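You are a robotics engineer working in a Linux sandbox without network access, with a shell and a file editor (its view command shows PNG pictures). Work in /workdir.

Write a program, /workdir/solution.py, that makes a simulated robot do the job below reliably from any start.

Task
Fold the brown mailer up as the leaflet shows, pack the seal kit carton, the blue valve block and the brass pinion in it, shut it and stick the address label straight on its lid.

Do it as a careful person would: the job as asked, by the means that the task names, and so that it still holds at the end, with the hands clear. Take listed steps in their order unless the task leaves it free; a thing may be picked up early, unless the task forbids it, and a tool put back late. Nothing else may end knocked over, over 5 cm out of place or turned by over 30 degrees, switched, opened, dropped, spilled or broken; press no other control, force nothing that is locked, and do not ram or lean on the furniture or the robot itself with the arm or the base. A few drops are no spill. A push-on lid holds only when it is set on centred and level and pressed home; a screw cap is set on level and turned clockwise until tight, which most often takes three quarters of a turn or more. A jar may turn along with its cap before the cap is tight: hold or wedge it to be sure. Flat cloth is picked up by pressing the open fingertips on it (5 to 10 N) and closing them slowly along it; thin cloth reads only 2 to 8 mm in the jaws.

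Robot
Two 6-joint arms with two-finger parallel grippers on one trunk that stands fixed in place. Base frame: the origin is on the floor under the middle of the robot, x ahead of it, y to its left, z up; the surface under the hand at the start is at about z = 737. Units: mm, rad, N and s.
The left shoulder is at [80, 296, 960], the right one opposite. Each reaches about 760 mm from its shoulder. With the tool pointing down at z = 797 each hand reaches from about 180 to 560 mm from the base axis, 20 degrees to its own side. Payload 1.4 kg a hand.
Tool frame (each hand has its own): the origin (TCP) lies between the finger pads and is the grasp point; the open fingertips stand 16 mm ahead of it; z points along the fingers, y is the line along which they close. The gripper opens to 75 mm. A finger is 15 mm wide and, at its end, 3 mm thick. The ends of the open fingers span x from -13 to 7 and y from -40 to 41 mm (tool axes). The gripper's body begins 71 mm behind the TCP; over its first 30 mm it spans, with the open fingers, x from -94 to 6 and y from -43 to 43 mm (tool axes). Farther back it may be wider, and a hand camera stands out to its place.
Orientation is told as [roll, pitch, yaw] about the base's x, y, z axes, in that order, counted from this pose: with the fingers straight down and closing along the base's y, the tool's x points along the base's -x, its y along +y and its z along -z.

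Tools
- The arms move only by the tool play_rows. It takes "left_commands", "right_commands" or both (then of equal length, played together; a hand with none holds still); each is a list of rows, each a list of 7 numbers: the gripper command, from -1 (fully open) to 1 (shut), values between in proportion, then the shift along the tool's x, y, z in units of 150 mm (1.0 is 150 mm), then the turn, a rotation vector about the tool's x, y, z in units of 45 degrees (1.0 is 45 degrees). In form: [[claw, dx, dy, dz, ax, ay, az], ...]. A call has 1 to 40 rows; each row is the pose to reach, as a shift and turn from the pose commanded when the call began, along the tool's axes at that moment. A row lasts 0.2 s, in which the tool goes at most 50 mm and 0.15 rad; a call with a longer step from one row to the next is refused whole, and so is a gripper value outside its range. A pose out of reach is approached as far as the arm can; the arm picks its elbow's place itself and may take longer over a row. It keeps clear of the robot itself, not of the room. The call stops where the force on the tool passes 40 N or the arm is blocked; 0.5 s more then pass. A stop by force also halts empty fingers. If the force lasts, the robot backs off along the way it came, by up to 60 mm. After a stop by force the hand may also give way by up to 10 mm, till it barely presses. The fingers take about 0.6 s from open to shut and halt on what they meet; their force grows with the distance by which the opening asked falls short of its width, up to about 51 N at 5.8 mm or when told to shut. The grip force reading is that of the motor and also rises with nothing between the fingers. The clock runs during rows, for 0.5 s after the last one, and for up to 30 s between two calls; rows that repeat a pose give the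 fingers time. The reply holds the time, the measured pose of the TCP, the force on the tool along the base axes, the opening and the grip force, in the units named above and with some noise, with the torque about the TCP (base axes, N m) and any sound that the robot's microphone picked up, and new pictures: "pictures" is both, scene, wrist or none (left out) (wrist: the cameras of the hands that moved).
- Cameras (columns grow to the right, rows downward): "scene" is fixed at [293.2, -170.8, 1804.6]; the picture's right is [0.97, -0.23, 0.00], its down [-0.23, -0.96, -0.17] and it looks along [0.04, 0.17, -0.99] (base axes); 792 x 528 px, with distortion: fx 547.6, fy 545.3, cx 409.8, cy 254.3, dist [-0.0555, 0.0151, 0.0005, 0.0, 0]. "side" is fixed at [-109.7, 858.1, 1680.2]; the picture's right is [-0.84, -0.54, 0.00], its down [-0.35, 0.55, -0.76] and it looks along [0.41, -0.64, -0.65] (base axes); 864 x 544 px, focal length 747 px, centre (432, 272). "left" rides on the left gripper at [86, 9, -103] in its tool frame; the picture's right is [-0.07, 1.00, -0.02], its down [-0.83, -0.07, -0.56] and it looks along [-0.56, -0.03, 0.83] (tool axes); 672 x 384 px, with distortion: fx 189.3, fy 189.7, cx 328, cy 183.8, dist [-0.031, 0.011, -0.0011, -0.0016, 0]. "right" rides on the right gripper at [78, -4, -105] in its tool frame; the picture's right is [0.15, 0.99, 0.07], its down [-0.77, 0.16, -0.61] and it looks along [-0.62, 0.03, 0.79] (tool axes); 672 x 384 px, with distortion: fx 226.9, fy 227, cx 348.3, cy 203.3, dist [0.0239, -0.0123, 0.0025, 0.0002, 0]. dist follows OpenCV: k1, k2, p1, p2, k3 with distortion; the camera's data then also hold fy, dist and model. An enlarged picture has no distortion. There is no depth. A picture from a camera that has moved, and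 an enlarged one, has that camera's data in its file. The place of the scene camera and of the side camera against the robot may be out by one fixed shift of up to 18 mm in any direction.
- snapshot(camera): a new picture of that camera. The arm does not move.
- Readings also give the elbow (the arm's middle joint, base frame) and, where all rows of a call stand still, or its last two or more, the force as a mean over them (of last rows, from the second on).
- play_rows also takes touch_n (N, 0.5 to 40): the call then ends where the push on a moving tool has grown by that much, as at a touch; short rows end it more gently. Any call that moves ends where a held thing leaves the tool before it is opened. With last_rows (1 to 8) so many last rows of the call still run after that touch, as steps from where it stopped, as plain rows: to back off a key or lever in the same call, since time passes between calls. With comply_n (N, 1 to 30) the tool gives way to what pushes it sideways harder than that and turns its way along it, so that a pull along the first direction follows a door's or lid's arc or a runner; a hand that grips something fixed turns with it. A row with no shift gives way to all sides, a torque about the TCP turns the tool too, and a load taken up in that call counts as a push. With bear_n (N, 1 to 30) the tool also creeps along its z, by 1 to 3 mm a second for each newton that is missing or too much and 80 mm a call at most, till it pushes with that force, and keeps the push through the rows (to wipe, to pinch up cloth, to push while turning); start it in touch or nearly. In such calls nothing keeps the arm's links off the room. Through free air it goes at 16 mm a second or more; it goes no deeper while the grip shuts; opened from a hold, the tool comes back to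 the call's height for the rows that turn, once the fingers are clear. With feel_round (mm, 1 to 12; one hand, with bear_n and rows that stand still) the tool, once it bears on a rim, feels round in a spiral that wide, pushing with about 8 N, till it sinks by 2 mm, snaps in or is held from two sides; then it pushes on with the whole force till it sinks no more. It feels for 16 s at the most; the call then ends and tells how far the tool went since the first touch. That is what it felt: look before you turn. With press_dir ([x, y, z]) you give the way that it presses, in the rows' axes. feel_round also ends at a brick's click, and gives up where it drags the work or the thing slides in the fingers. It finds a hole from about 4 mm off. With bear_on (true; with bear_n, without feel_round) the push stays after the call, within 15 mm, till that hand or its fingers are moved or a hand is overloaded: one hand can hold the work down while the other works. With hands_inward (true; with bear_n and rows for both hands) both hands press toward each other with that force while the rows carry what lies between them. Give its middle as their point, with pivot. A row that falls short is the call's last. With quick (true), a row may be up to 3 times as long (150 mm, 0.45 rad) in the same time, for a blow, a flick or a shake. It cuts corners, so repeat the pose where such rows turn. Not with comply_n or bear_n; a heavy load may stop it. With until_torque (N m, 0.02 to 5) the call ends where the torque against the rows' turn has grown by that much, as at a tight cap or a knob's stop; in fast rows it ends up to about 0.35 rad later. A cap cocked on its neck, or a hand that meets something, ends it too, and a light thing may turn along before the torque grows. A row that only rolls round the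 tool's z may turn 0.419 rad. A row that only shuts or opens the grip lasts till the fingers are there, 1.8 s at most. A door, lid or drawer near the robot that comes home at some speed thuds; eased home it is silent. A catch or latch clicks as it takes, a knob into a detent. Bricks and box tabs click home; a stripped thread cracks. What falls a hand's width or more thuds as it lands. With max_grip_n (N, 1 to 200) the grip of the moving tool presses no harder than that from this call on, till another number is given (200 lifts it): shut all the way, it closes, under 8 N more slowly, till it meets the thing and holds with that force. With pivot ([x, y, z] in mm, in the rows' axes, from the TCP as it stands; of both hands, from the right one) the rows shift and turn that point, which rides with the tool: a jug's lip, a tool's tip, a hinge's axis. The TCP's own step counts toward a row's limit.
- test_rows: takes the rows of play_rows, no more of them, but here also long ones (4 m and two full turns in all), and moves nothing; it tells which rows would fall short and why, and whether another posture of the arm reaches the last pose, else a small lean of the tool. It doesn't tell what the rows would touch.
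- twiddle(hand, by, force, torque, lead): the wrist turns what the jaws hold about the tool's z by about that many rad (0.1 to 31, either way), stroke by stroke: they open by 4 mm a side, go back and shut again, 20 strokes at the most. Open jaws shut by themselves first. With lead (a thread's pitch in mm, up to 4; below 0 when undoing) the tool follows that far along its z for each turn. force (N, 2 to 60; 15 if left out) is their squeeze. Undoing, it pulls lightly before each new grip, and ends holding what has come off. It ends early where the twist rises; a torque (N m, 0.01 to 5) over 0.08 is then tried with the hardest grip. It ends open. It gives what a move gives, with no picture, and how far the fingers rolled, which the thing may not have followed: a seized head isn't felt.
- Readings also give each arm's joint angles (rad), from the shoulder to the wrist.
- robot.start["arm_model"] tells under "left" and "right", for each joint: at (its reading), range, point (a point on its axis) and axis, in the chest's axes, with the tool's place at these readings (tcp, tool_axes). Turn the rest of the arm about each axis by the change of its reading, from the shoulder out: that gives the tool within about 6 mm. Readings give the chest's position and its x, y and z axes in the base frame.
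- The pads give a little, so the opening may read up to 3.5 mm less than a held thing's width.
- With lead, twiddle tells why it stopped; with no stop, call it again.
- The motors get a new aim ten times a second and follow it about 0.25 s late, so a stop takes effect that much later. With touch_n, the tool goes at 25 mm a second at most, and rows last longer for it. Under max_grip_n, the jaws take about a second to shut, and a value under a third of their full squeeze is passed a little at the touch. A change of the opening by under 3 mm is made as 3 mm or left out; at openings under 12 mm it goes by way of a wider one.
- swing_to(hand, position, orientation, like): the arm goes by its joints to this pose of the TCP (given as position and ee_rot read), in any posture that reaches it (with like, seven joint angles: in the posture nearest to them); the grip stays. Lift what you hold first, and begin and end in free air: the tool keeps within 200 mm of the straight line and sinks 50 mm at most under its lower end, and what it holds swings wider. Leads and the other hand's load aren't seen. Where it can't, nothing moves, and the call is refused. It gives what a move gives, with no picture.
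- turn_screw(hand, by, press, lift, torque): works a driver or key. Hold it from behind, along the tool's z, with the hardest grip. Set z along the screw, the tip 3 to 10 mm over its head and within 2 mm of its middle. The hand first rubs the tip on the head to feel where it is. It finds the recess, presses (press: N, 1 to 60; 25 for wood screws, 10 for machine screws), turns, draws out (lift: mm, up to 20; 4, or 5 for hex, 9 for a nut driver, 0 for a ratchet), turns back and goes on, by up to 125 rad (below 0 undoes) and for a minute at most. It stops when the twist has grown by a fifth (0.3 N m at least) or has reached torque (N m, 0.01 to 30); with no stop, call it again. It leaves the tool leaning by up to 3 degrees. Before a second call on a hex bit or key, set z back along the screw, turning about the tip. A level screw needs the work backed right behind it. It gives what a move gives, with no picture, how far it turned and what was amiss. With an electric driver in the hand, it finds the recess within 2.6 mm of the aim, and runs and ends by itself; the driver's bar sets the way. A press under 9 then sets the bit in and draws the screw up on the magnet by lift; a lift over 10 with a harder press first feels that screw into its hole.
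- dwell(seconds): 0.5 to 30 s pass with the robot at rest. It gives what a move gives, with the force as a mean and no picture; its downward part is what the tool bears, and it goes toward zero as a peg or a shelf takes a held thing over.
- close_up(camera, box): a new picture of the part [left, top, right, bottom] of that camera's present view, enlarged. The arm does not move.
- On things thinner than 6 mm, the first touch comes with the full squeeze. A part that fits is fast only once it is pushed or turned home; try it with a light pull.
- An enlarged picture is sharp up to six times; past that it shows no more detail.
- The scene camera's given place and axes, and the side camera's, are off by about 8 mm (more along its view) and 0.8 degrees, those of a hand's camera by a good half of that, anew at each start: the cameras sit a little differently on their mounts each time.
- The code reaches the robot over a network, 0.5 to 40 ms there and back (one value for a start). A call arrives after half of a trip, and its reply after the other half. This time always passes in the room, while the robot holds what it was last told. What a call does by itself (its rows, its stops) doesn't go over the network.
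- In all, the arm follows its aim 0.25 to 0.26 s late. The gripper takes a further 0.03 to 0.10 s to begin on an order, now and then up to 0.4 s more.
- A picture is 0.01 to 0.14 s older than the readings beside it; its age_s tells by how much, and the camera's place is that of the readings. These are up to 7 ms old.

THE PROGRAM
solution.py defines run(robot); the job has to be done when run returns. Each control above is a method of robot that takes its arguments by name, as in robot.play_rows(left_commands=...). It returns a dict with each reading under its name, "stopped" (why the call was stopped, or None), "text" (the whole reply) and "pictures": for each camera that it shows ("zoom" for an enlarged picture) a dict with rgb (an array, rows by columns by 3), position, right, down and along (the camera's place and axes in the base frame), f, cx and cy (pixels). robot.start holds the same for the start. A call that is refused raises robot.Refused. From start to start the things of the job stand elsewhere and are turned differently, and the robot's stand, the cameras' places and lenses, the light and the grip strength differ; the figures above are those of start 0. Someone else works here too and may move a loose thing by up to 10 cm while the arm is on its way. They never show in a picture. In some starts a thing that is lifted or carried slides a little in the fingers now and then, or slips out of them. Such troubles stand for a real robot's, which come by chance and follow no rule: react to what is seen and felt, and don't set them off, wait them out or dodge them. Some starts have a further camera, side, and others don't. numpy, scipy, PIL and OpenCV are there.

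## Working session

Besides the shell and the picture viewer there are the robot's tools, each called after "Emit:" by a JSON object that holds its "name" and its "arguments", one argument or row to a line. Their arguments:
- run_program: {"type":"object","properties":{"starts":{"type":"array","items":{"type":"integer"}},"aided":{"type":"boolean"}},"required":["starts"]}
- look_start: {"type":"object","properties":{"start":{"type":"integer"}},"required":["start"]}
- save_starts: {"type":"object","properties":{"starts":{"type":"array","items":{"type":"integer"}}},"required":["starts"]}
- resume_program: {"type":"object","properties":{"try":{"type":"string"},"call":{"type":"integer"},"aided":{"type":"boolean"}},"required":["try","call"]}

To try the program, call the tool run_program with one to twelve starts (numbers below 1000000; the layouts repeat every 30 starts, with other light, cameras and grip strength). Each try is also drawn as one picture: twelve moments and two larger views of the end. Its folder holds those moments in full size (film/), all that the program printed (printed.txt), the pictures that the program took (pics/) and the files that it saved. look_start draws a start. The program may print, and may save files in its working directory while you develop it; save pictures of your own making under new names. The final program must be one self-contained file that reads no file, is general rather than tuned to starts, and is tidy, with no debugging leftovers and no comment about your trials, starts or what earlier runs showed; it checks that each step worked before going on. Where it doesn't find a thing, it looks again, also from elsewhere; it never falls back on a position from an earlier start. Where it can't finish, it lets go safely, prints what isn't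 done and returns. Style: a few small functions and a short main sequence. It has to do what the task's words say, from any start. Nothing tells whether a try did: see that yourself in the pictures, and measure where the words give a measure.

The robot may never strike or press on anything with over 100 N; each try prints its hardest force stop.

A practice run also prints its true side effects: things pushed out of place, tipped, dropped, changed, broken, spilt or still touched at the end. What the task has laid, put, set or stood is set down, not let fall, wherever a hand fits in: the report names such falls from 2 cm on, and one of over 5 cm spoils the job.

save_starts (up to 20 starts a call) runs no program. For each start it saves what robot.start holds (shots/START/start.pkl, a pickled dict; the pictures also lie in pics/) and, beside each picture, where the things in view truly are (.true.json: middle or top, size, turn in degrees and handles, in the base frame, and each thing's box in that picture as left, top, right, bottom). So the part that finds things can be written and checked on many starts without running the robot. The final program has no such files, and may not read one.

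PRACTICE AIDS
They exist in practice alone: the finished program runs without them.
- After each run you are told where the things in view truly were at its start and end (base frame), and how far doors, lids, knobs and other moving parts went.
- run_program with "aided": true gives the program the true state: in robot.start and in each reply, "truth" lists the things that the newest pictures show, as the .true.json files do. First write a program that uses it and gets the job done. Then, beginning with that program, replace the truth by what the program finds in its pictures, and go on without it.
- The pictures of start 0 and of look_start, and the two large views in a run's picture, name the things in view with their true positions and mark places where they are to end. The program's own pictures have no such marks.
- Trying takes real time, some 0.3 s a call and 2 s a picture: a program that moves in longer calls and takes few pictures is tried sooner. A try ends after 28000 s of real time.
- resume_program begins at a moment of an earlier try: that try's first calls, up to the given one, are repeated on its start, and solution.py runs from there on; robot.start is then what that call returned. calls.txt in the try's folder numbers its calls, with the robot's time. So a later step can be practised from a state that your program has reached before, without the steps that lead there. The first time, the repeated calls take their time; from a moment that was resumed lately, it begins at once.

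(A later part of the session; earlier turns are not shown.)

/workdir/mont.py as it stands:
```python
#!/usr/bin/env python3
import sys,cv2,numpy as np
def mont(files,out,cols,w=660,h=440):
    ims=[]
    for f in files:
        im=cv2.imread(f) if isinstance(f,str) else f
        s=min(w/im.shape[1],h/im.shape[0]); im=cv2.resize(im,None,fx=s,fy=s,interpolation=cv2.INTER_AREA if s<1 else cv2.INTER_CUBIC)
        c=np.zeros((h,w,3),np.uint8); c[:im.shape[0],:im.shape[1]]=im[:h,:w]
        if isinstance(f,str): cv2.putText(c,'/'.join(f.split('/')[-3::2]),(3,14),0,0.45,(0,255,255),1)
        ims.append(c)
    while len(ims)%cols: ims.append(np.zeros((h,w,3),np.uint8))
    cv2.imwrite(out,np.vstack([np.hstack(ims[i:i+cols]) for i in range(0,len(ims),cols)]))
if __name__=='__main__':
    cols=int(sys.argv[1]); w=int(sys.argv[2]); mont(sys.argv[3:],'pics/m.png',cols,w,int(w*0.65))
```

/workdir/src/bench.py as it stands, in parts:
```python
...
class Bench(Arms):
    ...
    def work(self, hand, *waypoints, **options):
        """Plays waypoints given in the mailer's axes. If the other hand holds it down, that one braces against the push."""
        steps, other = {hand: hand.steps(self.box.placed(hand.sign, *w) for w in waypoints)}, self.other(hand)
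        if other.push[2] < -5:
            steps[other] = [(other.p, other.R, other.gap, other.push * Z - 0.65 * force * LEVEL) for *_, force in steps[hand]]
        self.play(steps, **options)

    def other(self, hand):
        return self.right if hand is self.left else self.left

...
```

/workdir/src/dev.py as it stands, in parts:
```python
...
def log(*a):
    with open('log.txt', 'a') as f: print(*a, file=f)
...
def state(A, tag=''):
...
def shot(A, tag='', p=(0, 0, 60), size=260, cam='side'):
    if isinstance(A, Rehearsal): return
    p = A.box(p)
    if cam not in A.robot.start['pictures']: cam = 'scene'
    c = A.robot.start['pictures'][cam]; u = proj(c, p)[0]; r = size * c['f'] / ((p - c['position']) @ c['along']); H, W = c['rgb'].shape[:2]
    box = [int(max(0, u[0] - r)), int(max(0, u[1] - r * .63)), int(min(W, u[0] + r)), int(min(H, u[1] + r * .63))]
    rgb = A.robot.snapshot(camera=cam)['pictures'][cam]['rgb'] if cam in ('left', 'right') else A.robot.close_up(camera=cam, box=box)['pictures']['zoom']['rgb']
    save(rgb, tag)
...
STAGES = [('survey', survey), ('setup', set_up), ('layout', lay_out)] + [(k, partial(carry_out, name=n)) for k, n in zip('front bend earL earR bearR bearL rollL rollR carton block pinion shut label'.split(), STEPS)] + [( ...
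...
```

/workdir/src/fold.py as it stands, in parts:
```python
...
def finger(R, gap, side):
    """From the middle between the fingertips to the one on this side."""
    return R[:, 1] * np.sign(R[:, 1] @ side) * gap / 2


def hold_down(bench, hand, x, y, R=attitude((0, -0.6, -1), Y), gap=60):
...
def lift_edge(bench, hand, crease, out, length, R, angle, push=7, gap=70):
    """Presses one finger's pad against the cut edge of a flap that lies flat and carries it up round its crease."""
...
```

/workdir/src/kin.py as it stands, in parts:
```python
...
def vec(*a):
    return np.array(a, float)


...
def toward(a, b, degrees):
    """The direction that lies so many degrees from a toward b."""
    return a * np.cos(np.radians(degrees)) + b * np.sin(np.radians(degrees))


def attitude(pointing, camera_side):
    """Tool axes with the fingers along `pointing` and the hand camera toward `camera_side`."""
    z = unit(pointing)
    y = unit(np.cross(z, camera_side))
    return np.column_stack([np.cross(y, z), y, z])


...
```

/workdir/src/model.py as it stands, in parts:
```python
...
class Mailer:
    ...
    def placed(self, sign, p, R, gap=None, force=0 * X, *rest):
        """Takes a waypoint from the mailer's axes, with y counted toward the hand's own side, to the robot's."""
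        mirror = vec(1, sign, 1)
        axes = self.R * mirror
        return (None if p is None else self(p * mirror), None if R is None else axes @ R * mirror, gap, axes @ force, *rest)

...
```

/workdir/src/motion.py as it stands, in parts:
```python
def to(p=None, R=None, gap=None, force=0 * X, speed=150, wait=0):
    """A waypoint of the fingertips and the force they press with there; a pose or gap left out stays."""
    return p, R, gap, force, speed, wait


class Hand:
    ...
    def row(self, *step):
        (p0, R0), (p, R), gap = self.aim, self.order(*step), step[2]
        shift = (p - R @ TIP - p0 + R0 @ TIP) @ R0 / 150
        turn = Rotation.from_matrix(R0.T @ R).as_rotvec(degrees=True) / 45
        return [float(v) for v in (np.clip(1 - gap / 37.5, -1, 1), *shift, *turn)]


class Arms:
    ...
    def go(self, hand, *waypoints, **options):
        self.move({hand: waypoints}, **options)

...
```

```bash
cd /workdir && cat > exp/spike.py <<'E'
def spike(bench):
    hand, y = bench.left, 42
    crease, R = vec(-66.5, y, 0), attitude((0.1, -0.2, -1), Y)
    hold_down(bench, bench.other(hand), 25, 37 - y, attitude((0, -0.8, -1), -X), 0)
    lift_edge(bench, hand, crease, -X, 69, R, 60, gap=50)
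    R, pivot = attitude((0.12, -0.6, -1), Y), crease - finger(R, 20, -X) + 8 * Y
    for a, f in (80, 4), (95, 6), (110, 6.5), (125, 6), (140, 5):
        try: bench.work(hand, to(pivot + 53 * toward(-X, Z, a) + 3 * Z, R, 20, force=f * toward(Z, X, a), speed=70))
        finally:
            state(bench, a); log({k: v for k, v in REPLY[0].items() if 'force' in k or 'torque' in k or 'joint' in k})
            if a > 100: shot(bench, str(a), size=200); shot(bench, str(a), size=200, cam='scene')
STAGES[4] = ('bend', spike)
E
./mk exp/spike.py from=070_start10:bend stop=earL
```

```text
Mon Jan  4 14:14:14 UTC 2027
resume 070_start10 call 124
```

Emit:
{"name": "resume_program", "arguments": {
  "try": "070_start10",
  "call": 124,
  "aided": true
}}

```text
start 10: the program ran to its end; ended at 207 s after 15 calls; force stops 1, the hardest at 40 N; side effects: sp box is still touched; sp box front is still touched; picture: runs/071_start10/film.png
truly, at the start (base frame, mm): brown mailer middle [453.0, -72.0, 740.0], turned -48.0 degrees; seal kit carton middle [427.0, 340.0, 747.0], turned -157.0 degrees; brown mailer inside top [456.0, -69.0, 742.0], turned -48.0 degrees; blue valve block middle [569.0, 304.0, 747.0], turned 10.0 degrees; brass pinion middle [317.0, 202.0, 747.0], turned 152.0 degrees; address label middle [619.0, -384.0, 814.0], turned -73.0 degrees; brown mailer left front ear middle [288.0, -38.0, 740.0], turned to -0.0 degrees (shut 90.0, open 0.0); brown mailer front wall middle [377.0, -140.0, 740.0], turned to 0.0 degrees (shut 90.0, open 0.0); brown mailer left inner wall middle [304.0, 96.0, 740.0], turned to 0.0 degrees (shut 90.0, open 0.0); brown mailer left outer wall middle [357.0, 37.0, 740.0], turned to 0.0 degrees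 (shut 90.0, open 0.0); brown mailer left wall top middle [330.0, 66.0, 740.0], turned to 0.0 degrees (shut 90.0, open 0.0); brown mailer left back ear middle [439.0, 97.0, 740.0], turned to 0.0 degrees (shut 90.0, open 0.0); brown mailer left lid wing middle [524.0, 158.0, 740.0], turned to 0.0 degrees (shut 90.0, open 0.0); brown mailer right front ear middle [467.0, -240.0, 740.0], turned to -0.0 degrees (shut 90.0, open 0.0); brown mailer back wall middle [530.0, -3.0, 740.0], turned to -0.0 degrees (shut 90.0, open 0.0); brown mailer right outer wall middle [550.0, -180.0, 740.0], turned to -0.0 degrees (shut 90.0, open 0.0)
truly, at the end (base frame, mm): brown mailer middle [472.0, 53.0, 741.0], turned -90.0 degrees; seal kit carton middle [327.0, 454.0, 747.0], turned -150.0 degrees; brown mailer inside top [476.0, 53.0, 742.0], turned -90.0 degrees; blue valve block middle [570.0, 304.0, 747.0], turned 9.0 degrees; brass pinion middle [446.0, 503.0, 747.0], turned 119.0 degrees; address label middle [619.0, -384.0, 814.0], turned -73.0 degrees; brown mailer front wall middle [399.0, 53.0, 776.0], turned to 78.5 degrees (shut 90.0, open 0.0); brown mailer left front ear middle [404.0, 188.0, 776.0], turned to 8.1 degrees (shut 90.0, open 0.0); brown mailer back wall middle [576.0, 52.0, 741.0], turned to 0.1 degrees (shut 90.0, open 0.0); brown mailer left outer wall middle [473.0, 198.0, 741.0], turned to -0.0 degrees (shut 90.0, open 0.0); brown mailer right outer wall middle [471.0, -92.0, 741.0], turned to -0.0 degrees (shut 90.0, open 0.0); brown mailer right front ear middle [398.0, -82.0, 775.0], turned to 0.0 degrees (shut 90.0, open 0.0); brown mailer left wall top middle [474.0, 238.0, 741.0], turned to 0.8 degrees (shut 90.0, open 0.0); brown mailer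 right back ear middle [573.0, -83.0, 741.0], turned to 0.6 degrees (shut 90.0, open 0.0); brown mailer right wall top middle [471.0, -132.0, 741.0], turned to 0.1 degrees (shut 90.0, open 0.0); brown mailer left back ear middle [575.0, 187.0, 741.0], turned to 0.0 degrees (shut 90.0, open 0.0)
truly, parts that move: brown mailer left front ear turns from 90 (shut) to 0 (open) degrees: -0 at the start, -0.2 to 42.5 on the way, 8.1 at the end; brown mailer front wall turns from 90 (shut) to 0 (open) degrees: 0 at the start, 0 to 110.3 on the way, 78.5 at the end; brown mailer left inner wall turns from 90 (shut) to 0 (open) degrees: 0 at the start, 0 to 0.1 on the way, 0.1 at the end; brown mailer left outer wall turns from 90 (shut) to 0 (open) degrees: 0 at the start, -1.3 to 0 on the way, -0 at the end; brown mailer left wall top turns from 90 (shut) to 0 (open) degrees: 0 at the start, 0 to 1 on the way, 0.8 at the end; brown mailer left back ear turns from 90 (shut) to 0 (open) degrees: 0 at the start, 0 to 0 on the way, 0 at the end; brown mailer left lid wing turns from 90 (shut) to 0 (open) degrees: 0 at the start, 0 to 0 on the way, 0 at the end; brown mailer right front ear turns from 90 (shut) to 0 (open) degrees: -0 at the start, -0 to -0 on the way, 0 at the end
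```

```bash
cd /workdir && tail -n 10 runs/071_start10/log.txt | cut -c1-420; ./mont.py 2 640 runs/071_start10/s0[1-4].jpg
```

```text
{'left_ft_force': [-0.4, -3.1, -3.2], 'left_torque': [0.0, 0.05, 0.03], 'left_finger_force': 1.6, 'left_joint angles': [0.483, 0.288, 0.0, 2.243, 0.161, 1.162, -1.007], 'right_ft_force': [1.7, 0.2, 18.0], 'right_torque': [0.13, -0.17, -0.04], 'right_finger_force': 40.1, 'right_joint angles': [0.511, 1.134, 0.0, 1.159, 0.518, 0.997, 0.572], "left joints allow a turn about the tool's z of": [0.873, -3.142], "right join
[95] 205 l=(-44,44,61 e -8,6,-4 w21 F4.2,1.4,0.9 N10) FW=101
{'left_ft_force': [-9.5, 0.6, -0.7], 'left_torque': [-0.09, 0.12, 0.01], 'left_finger_force': 2.0, 'left_joint angles': [0.463, 0.321, 0.0, 2.201, 0.159, 1.168, -1.03], 'right_ft_force': [7.6, 1.4, 14.8], 'right_torque': [0.16, -0.01, 0.01], 'right_finger_force': 39.7, 'right_joint angles': [0.511, 1.136, 0.0, 1.155, 0.524, 0.995, 0.572], "left joints allow a turn about the tool's z of": [0.873, -3.316], "right joint
[110] 206 l=(-35,44,59 e -4,6,-6 w21 F5.6,0.4,-3.1 N12) FW=110
{'left_ft_force': [-11.7, 0.3, 1.7], 'left_torque': [-0.05, 0.03, 0.14], 'left_finger_force': 2.9, 'left_joint angles': [0.445, 0.356, 0.0, 2.154, 0.185, 1.155, -1.038], 'right_ft_force': [3.8, 1.7, 16.4], 'right_torque': [0.11, -0.2, -0.12], 'right_finger_force': 39.9, 'right_joint angles': [0.511, 1.134, 0.0, 1.159, 0.522, 0.995, 0.572], "left joints allow a turn about the tool's z of": [0.873, -3.316], "right join
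[125] 207 l=(-32,40,57 e 0,0,0 w20 F0.0,0.0,0.0 N5) r=(24,6,4 e 0,0,0 w0 F0.0,0.0,0.0 N4) box=447,53,741,1,0 FW=104 LFE=6
{'left_ft_force': [5.2, -1.3, -0.1], 'left_torque': [0.04, -0.01, 0.0], 'left_finger_force': 0.3, 'left_joint angles': [0.429, 0.393, 0.0, 2.11, 0.218, 1.112, -1.049], 'right_ft_force': [3.4, 1.5, -0.4], 'right_torque': [0.09, -0.02, 0.01], 'right_finger_force': 39.9, 'right_joint angles': [0.508, 1.129, 0.0, 1.155, 0.501, 0.97, 0.581], "left joints allow a turn about the tool's z of": [0.873, -3.316], "right joints 
EXC Failed('stopped in row 1 (right hand): the force on the tool passed its limit at 40 N (the readings are from after the stop); the commanded pose is now the measured one') ['spike:1567', 'work:623', 'play:233', 'note:212']
[exc] 207 box=458,53,741,0,0 FW=92 LFE=8
```

View /workdir/pics/m.png

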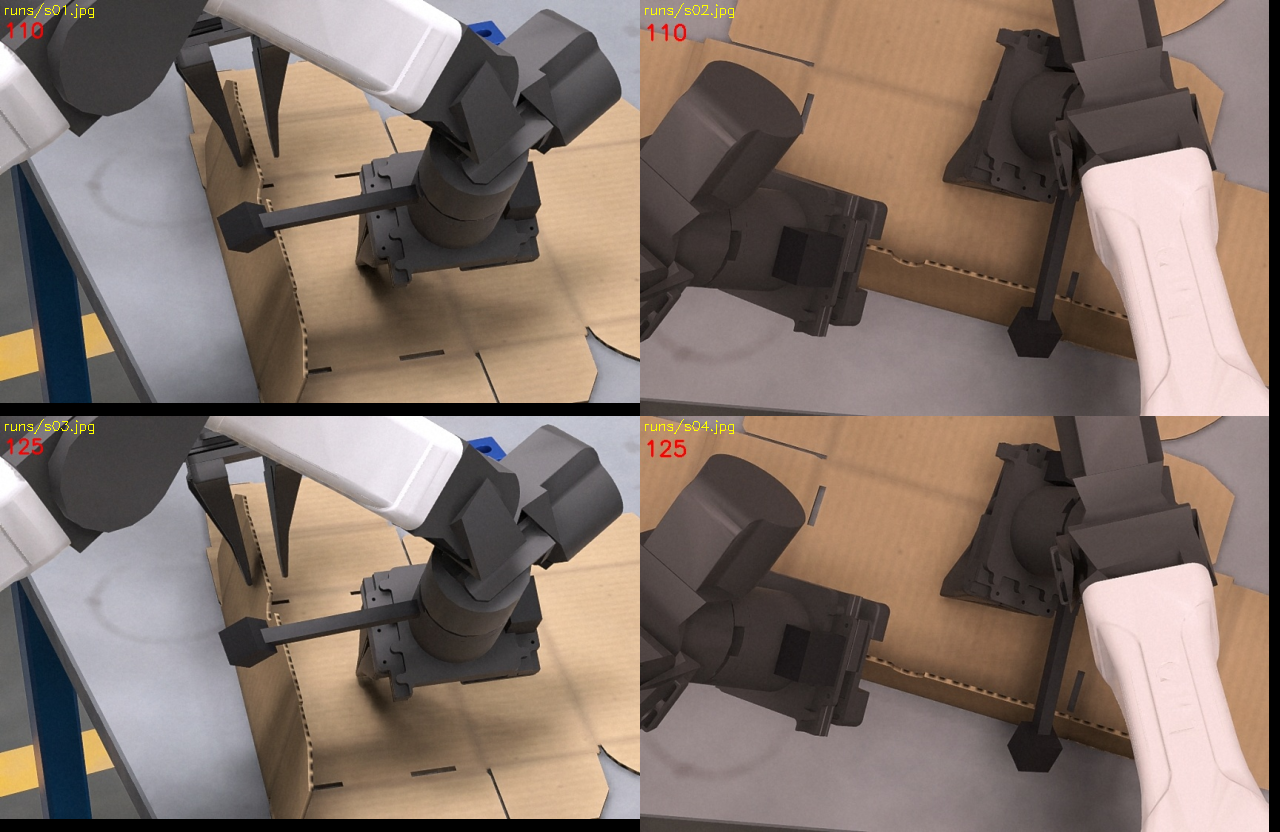

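```bash
cd /workdir && cat > exp/spike.py <<'E'
def spike(bench):
    hand, y = bench.left, 42
    crease, R = vec(-66.5, y, 0), attitude((0.1, -0.2, -1), Y)
    hold_down(bench, bench.other(hand), 25, 37 - y, attitude((0, -0.8, -1), -X), 0)
    lift_edge(bench, hand, crease, -X, 69, R, 60, gap=50)
    R, pivot = attitude((0.12, -0.6, -1), Y), crease - finger(R, 20, -X) + 8 * Y
    def tell(a): state(bench, a); log('     ', *(v for k, v in REPLY[0].items() if 'ft_force' in k or 'torque' in k))
    for a, f in (80, 4), (95, 6), (110, 6.5):
        bench.work(hand, to(pivot + 53 * toward(-X, Z, a) + 3 * Z, R, 20, force=f * toward(Z, X, a), speed=70))
    tell(110)
    try:
        h = bench.right
        log(h.row(h.p, h.R, h.gap, h.push * (.8, .8, 1)))
        bench.go(h, to(force=h.push * (.8, .8, 1))); tell('brace')
        for a in range(113, 140, 3):
            bench.go(hand, bench.box.placed(1, *to(pivot + 53 * toward(-X, Z, a) + 3 * Z, R, 20, force=6 * toward(Z, X, a), speed=70))); tell(a)
    finally: log(REPLY[0]['text'][:1500])
STAGES[4] = ('bend', spike)
E
./mk exp/spike.py from=070_start10:bend stop=earL
```

```text
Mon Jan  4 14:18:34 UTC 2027
resume 070_start10 call 124
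```

Emit:
{"name": "resume_program", "arguments": {
  "try": "070_start10",
  "call": 124,
  "aided": true
}}

```text
start 10: the program ran to its end; ended at 214 s after 19 calls; force stops 0; side effects: sp box is still touched; sp box front is still touched; picture: runs/072_start10/film.png
truly, at the start (base frame, mm): brown mailer middle [453.0, -72.0, 740.0], turned -48.0 degrees; seal kit carton middle [427.0, 340.0, 747.0], turned -157.0 degrees; brown mailer inside top [456.0, -69.0, 742.0], turned -48.0 degrees; blue valve block middle [569.0, 304.0, 747.0], turned 10.0 degrees; brass pinion middle [317.0, 202.0, 747.0], turned 152.0 degrees; address label middle [619.0, -384.0, 814.0], turned -73.0 degrees; brown mailer left front ear middle [288.0, -38.0, 740.0], turned to -0.0 degrees (shut 90.0, open 0.0); brown mailer front wall middle [377.0, -140.0, 740.0], turned to 0.0 degrees (shut 90.0, open 0.0); brown mailer left inner wall middle [304.0, 96.0, 740.0], turned to 0.0 degrees (shut 90.0, open 0.0); brown mailer left outer wall middle [357.0, 37.0, 740.0], turned to 0.0 degrees (shut 90.0, open 0.0); brown mailer left wall top middle [330.0, 66.0, 740.0], turned to 0.0 degrees (shut 90.0, open 0.0); brown mailer left back ear middle [439.0, 97.0, 740.0], turned to 0.0 degrees (shut 90.0, open 0.0); brown mailer left lid wing middle [524.0, 158.0, 740.0], turned to 0.0 degrees (shut 90.0, open 0.0); brown mailer right front ear middle [467.0, -240.0, 740.0], turned to -0.0 degrees (shut 90.0, open 0.0); brown mailer back wall middle [530.0, -3.0, 740.0], turned to -0.0 degrees (shut 90.0, open 0.0); brown mailer right outer wall middle [550.0, -180.0, 740.0], turned to -0.0 degrees (shut 90.0, open 0.0)
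truly, at the end (base frame, mm): brown mailer middle [437.0, 54.0, 740.0], turned -88.0 degrees; seal kit carton middle [327.0, 454.0, 747.0], turned -150.0 degrees; brown mailer inside top [441.0, 54.0, 742.0], turned -88.0 degrees; blue valve block middle [569.0, 304.0, 747.0], turned 10.0 degrees; brass pinion middle [446.0, 503.0, 747.0], turned 119.0 degrees; address label middle [619.0, -384.0, 814.0], turned -73.0 degrees; brown mailer front wall middle [397.0, 52.0, 765.0], turned to 136.6 degrees (shut 90.0, open 0.0); brown mailer back wall middle [540.0, 57.0, 741.0], turned to 0.0 degrees (shut 90.0, open 0.0); brown mailer left front ear middle [390.0, 187.0, 766.0], turned to -2.7 degrees (shut 90.0, open 0.0); brown mailer left outer wall middle [432.0, 199.0, 740.0], turned to -0.0 degrees (shut 90.0, open 0.0); brown mailer right outer wall middle [442.0, -91.0, 740.0], turned to -0.0 degrees (shut 90.0, open 0.0); brown mailer left wall top middle [430.0, 238.0, 741.0], turned to 1.2 degrees (shut 90.0, open 0.0); brown mailer right front ear middle [400.0, -83.0, 766.0], turned to -3.3 degrees (shut 90.0, open 0.0); brown mailer right back ear middle [543.0, -78.0, 741.0], turned to 0.5 degrees (shut 90.0, open 0.0); brown mailer left back ear middle [534.0, 192.0, 741.0], turned to 0.0 degrees (shut 90.0, open 0.0); brown mailer left inner wall middle [429.0, 278.0, 741.0], turned to 0.0 degrees (shut 90.0, open 0.0)
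truly, parts that move: brown mailer left front ear turns from 90 (shut) to 0 (open) degrees: -0 at the start, -2.7 to 7.9 on the way, -2.7 at the end; brown mailer front wall turns from 90 (shut) to 0 (open) degrees: 0 at the start, 0 to 136.6 on the way, 136.6 at the end; brown mailer left inner wall turns from 90 (shut) to 0 (open) degrees: 0 at the start, 0 to 0.1 on the way, 0 at the end; brown mailer left outer wall turns from 90 (shut) to 0 (open) degrees: 0 at the start, -1.9 to 0 on the way, -0 at the end; brown mailer left wall top turns from 90 (shut) to 0 (open) degrees: 0 at the start, 0 to 1.5 on the way, 1.2 at the end; brown mailer left back ear turns from 90 (shut) to 0 (open) degrees: 0 at the start, 0 to 0 on the way, 0 at the end; brown mailer left lid wing turns from 90 (shut) to 0 (open) degrees: 0 at the start, 0 to 0 on the way, 0 at the end; brown mailer right front ear turns from 90 (shut) to 0 (open) degrees: -0 at the start, -3.3 to -0 on the way, -3.3 at the end
```

```bash
cd /workdir && sed -n '/^\[110/,$p' runs/072_start10/log.txt | cut -c1-200 | head -n 34
```

```text
[110] 206 l=(-34,44,60 e -4,6,-6 w21 F5.6,-0.0,-3.5 N10) FW=110
      [-9.3, 0.2, 2.6] [-0.04, 0.13, 0.04] [-2.0, -0.9, 18.1] [0.07, -0.17, -0.15]
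[1.0, -0.03797263278890532, 0.003963948190309767, -0.007471280176844123, -0.0037975843855986287, -0.026411390709894542, -0.006237182751817271]
[brace] 207 
      [-9.0, -1.6, 0.1] [-0.04, 0.07, 0.06] [-1.1, -0.6, 17.8] [0.11, -0.16, -0.08]
[113] 208 l=(-31,44,59 e -4,6,-6 w21 F5.3,0.1,-3.5 N8) FW=114 LOW=-2
      [-7.6, -0.4, 2.1] [-0.04, 0.09, -0.02] [2.2, -0.2, 17.1] [0.07, -0.21, -0.05]
[116] 208 l=(-29,44,58 e -4,6,-6 w21 F5.2,0.1,-4.0 N8) FW=116 LFE=6
      [-7.1, -1.0, 2.9] [-0.08, 0.08, 0.02] [0.3, -0.5, 17.9] [0.1, -0.23, -0.08]
[119] 209 l=(-27,44,56 e -4,6,-6 w21 F5.3,0.0,-4.4 N8) FW=119
      [-7.2, -0.4, 2.8] [-0.09, 0.1, -0.03] [2.7, 0.5, 18.1] [0.16, -0.14, -0.03]
[122] 210 l=(-21,44,53 e -7,6,-4 w21 F4.4,0.7,-2.9 N8) FW=125 LFE=1 LOW=0
      [-7.7, -0.6, 0.7] [-0.12, 0.08, 0.01] [1.9, 1.0, 15.7] [0.2, 0.12, -0.02]
[125] 211 l=(-19,44,51 e -8,6,-4 w21 F3.9,1.1,-2.6 N8) FW=128
      [-6.9, -0.7, 2.9] [-0.07, 0.14, -0.01] [1.7, 0.7, 16.8] [0.13, 0.06, -0.02]
[128] 211 l=(-17,44,50 e -7,6,-4 w21 F3.5,0.9,-2.8 N8) FW=130
      [-5.2, -2.9, 5.2] [0.03, 0.21, 0.08] [2.7, 1.4, 15.9] [0.14, 0.03, -0.01]
[131] 212 l=(-13,48,48 e -8,2,-4 w21 F3.7,0.5,-3.8 N6) FW=134
      [-5.8, 0.3, 2.6] [-0.12, 0.13, 0.01] [2.3, -0.7, 15.8] [0.21, 0.01, -0.03]
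[134] 213 l=(-13,48,47 e -7,2,-5 w21 F3.7,0.1,-4.8 N8) LFE=-1
      [-4.1, 1.9, 6.9] [-0.06, 0.25, -0.08] [2.9, 0.8, 15.3] [0.17, 0.08, -0.04]
[137] 214 l=(-12,48,45 e -6,2,-5 w21 F4.0,-0.4,-5.9 N9) FW=137 LFE=-3 RFE=-3
      [-4.8, -1.4, 7.3] [0.04, 0.27, 0.06] [1.9, 0.4, 16.8] [0.27, 0.01, 0.01]
t: 213.7
left_position: [420.1, 108.7, 803.6]
left_ee_rot: [0.223, -0.548, -1.643]
left_ft_force: [-4.8, -1.4, 7.3]
left_torque: [0.04, 0.27, 0.06]
left_grip_width: 20.6
left_finger_force: 1.4
left_joint angles: [0.41, 0.452, 0.0, 2.073, 0.19, 1.152, -1.077]
left_elbow: [184.1, 246.1, 1198.0]
right_position: [453.8, 46.7, 752.6]
right_ee_rot: [0.656, 0.006, 0.039]
```

```bash
cd /workdir && grep -h '^  cal' runs/07*/log.txt runs/068*/log.txt | awk '{printf "%s/%s ", $2,$3}'; echo; grep -h 'stray' runs/070*/log.txt runs/068*/log.txt | awk '{print $2}' | sort -n | uniq -c | tr -s '\n ' ' '; echo; ./lg 070_start18 setup end | grep -E '^(==|plan| loc|aside)' | cut -c1-130
```

```text
4443/13 3619/14 1365/13 4345/13 3996/15 3733/13 3863/15 3484/13 3406/15 4330/13 4108/15 4526/13 3712/13 4621/13 3990/14 1548/13 4446/13 4373/15 1533/13 2044/12 3844/13 3609/13 4353/13 4228/15 4548/13 4169/15 4242/13 4065/15 3768/13 3594/13 4201/13 4393/15 
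 74 0 1 25 3 100 1 150 2 175 1 275 1 300 1 3100 
== setup call 38
plan 6 [400. 40. 739.8 -5. ] [8. 9.1 18.7 18.7 9.8 9. ]
plan 1 [370. 0. 739.8 -10. ] [10.3]
plan 5 [430. -40. 739.8 -5. ] [16.9 23.3 53.7 33.2 12.8]
plan 1 [430. 20. 739.8 15. ] [6.6]
aside block [420. 400. 739.8] 15.524110996754258
aside carton [510. 400. 739.8] 12.528807709151511
== layout call 56
 loc k4 0.91 [470. -157. 76.] err [-0.1 0. -0. ]
 loc k5 0.05 [435. -64. 29.] err [0.8 9.4 -16.6]
 loc k6 0.90 [434. -74. 45.] err [-0.1 -0.6 -0.1]
 loc k7 0.93 [404. 13. 9.] err [-0. -0.4 -0.4]
 loc k8 0.95 [403. 36. -1.] err [0.9 -0.5 0.2]
== front call 125
 loc k10 0.94 [406. 36. -2.] err [-0.2 0.2 -0.3] F=14
== bend call 139
 loc k11 0.84 [407. 36. -2.] err [-0.4 -0.3 -0.7] F=85
== earL call 158
 loc k12 0.88 [408. 35. -3.] err [-0.3 -0.2 -0.4] F=84 LFE=86
== earR call 172
 loc k13 0.96 [410. 35. -2.] err [-0.6 -0.8 -0.9] F=84 LFE=86 RFE=85
== bearR call 186
 loc k14 0.94 [404. 38. -4.] err [-0.4 -0.8 -0.4] F=84 LFE=87 RFE=85
 loc k15 0.92 [404. 38. -4.] err [-0.4 -0.7 -0.3] F=84 LFE=88 RFE=85 RBE=83
== bearL call 211
 loc k16 0.94 [404. 38. -4.] err [-0.6 -1. -0.3] F=84 LFE=89 LBE=86 RFE=85 RBE=83
== rollL call 225
 loc k17 0.96 [374. 4. -9.] err [-0.2 -0.1 -0.3] F=84 LFE=89 LBE=86 RFE=85 RBE=83
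 loc k18 0.97 [377. 3. -9.] err [0.2 -0.6 -0.1] F=88 B=89 L=-0 RFE=85 RBE=83
== rollR call 257
 loc k19 0.95 [431. -37. -5.] err [-0.9 -0.5 -0.8] F=89 B=90 L=-0 RFE=85 RBE=83
 loc k20 0.94 [433. -37. -5.] err [-0.6 -1.1 -0.3] F=90 B=90 L=-0
== carton call 280
 loc k23 0.93 [433. -37. -5.] err [-0.5 -0.9 -0.3] F=90 B=90 L=0
== block call 295
 loc k26 0.93 [433. -37. -5.] err [-0.5 -1. -0.3] F=90 B=90 L=-0
== pinion call 310
 loc k29 0.92 [434. -37. -5.] err [-0.3 -0.9 -0.3] F=90 B=90 L=-2
== shut call 325
 loc k30 0.92 [451. -36. 5.] err [-1.4 -1.2 -0.7]
== label call 392
 loc k31 0.96 [430. 19. 12.] err [-0.6 -1.1 -0.2]
 loc k32 0.96 [430. 19. 12.] err [-0.6 -1.1 -0.1]
 loc k33 0.96 [430. 19. 12.] err [-0.7 -1.1 -0.1]
 loc k34 0.96 [430. 19. 12.] err [-0.7 -1. -0.1]
 loc k35 0.84 [429. 19. 12.] err [0. -1.7 -0.2]
== end call 473
```

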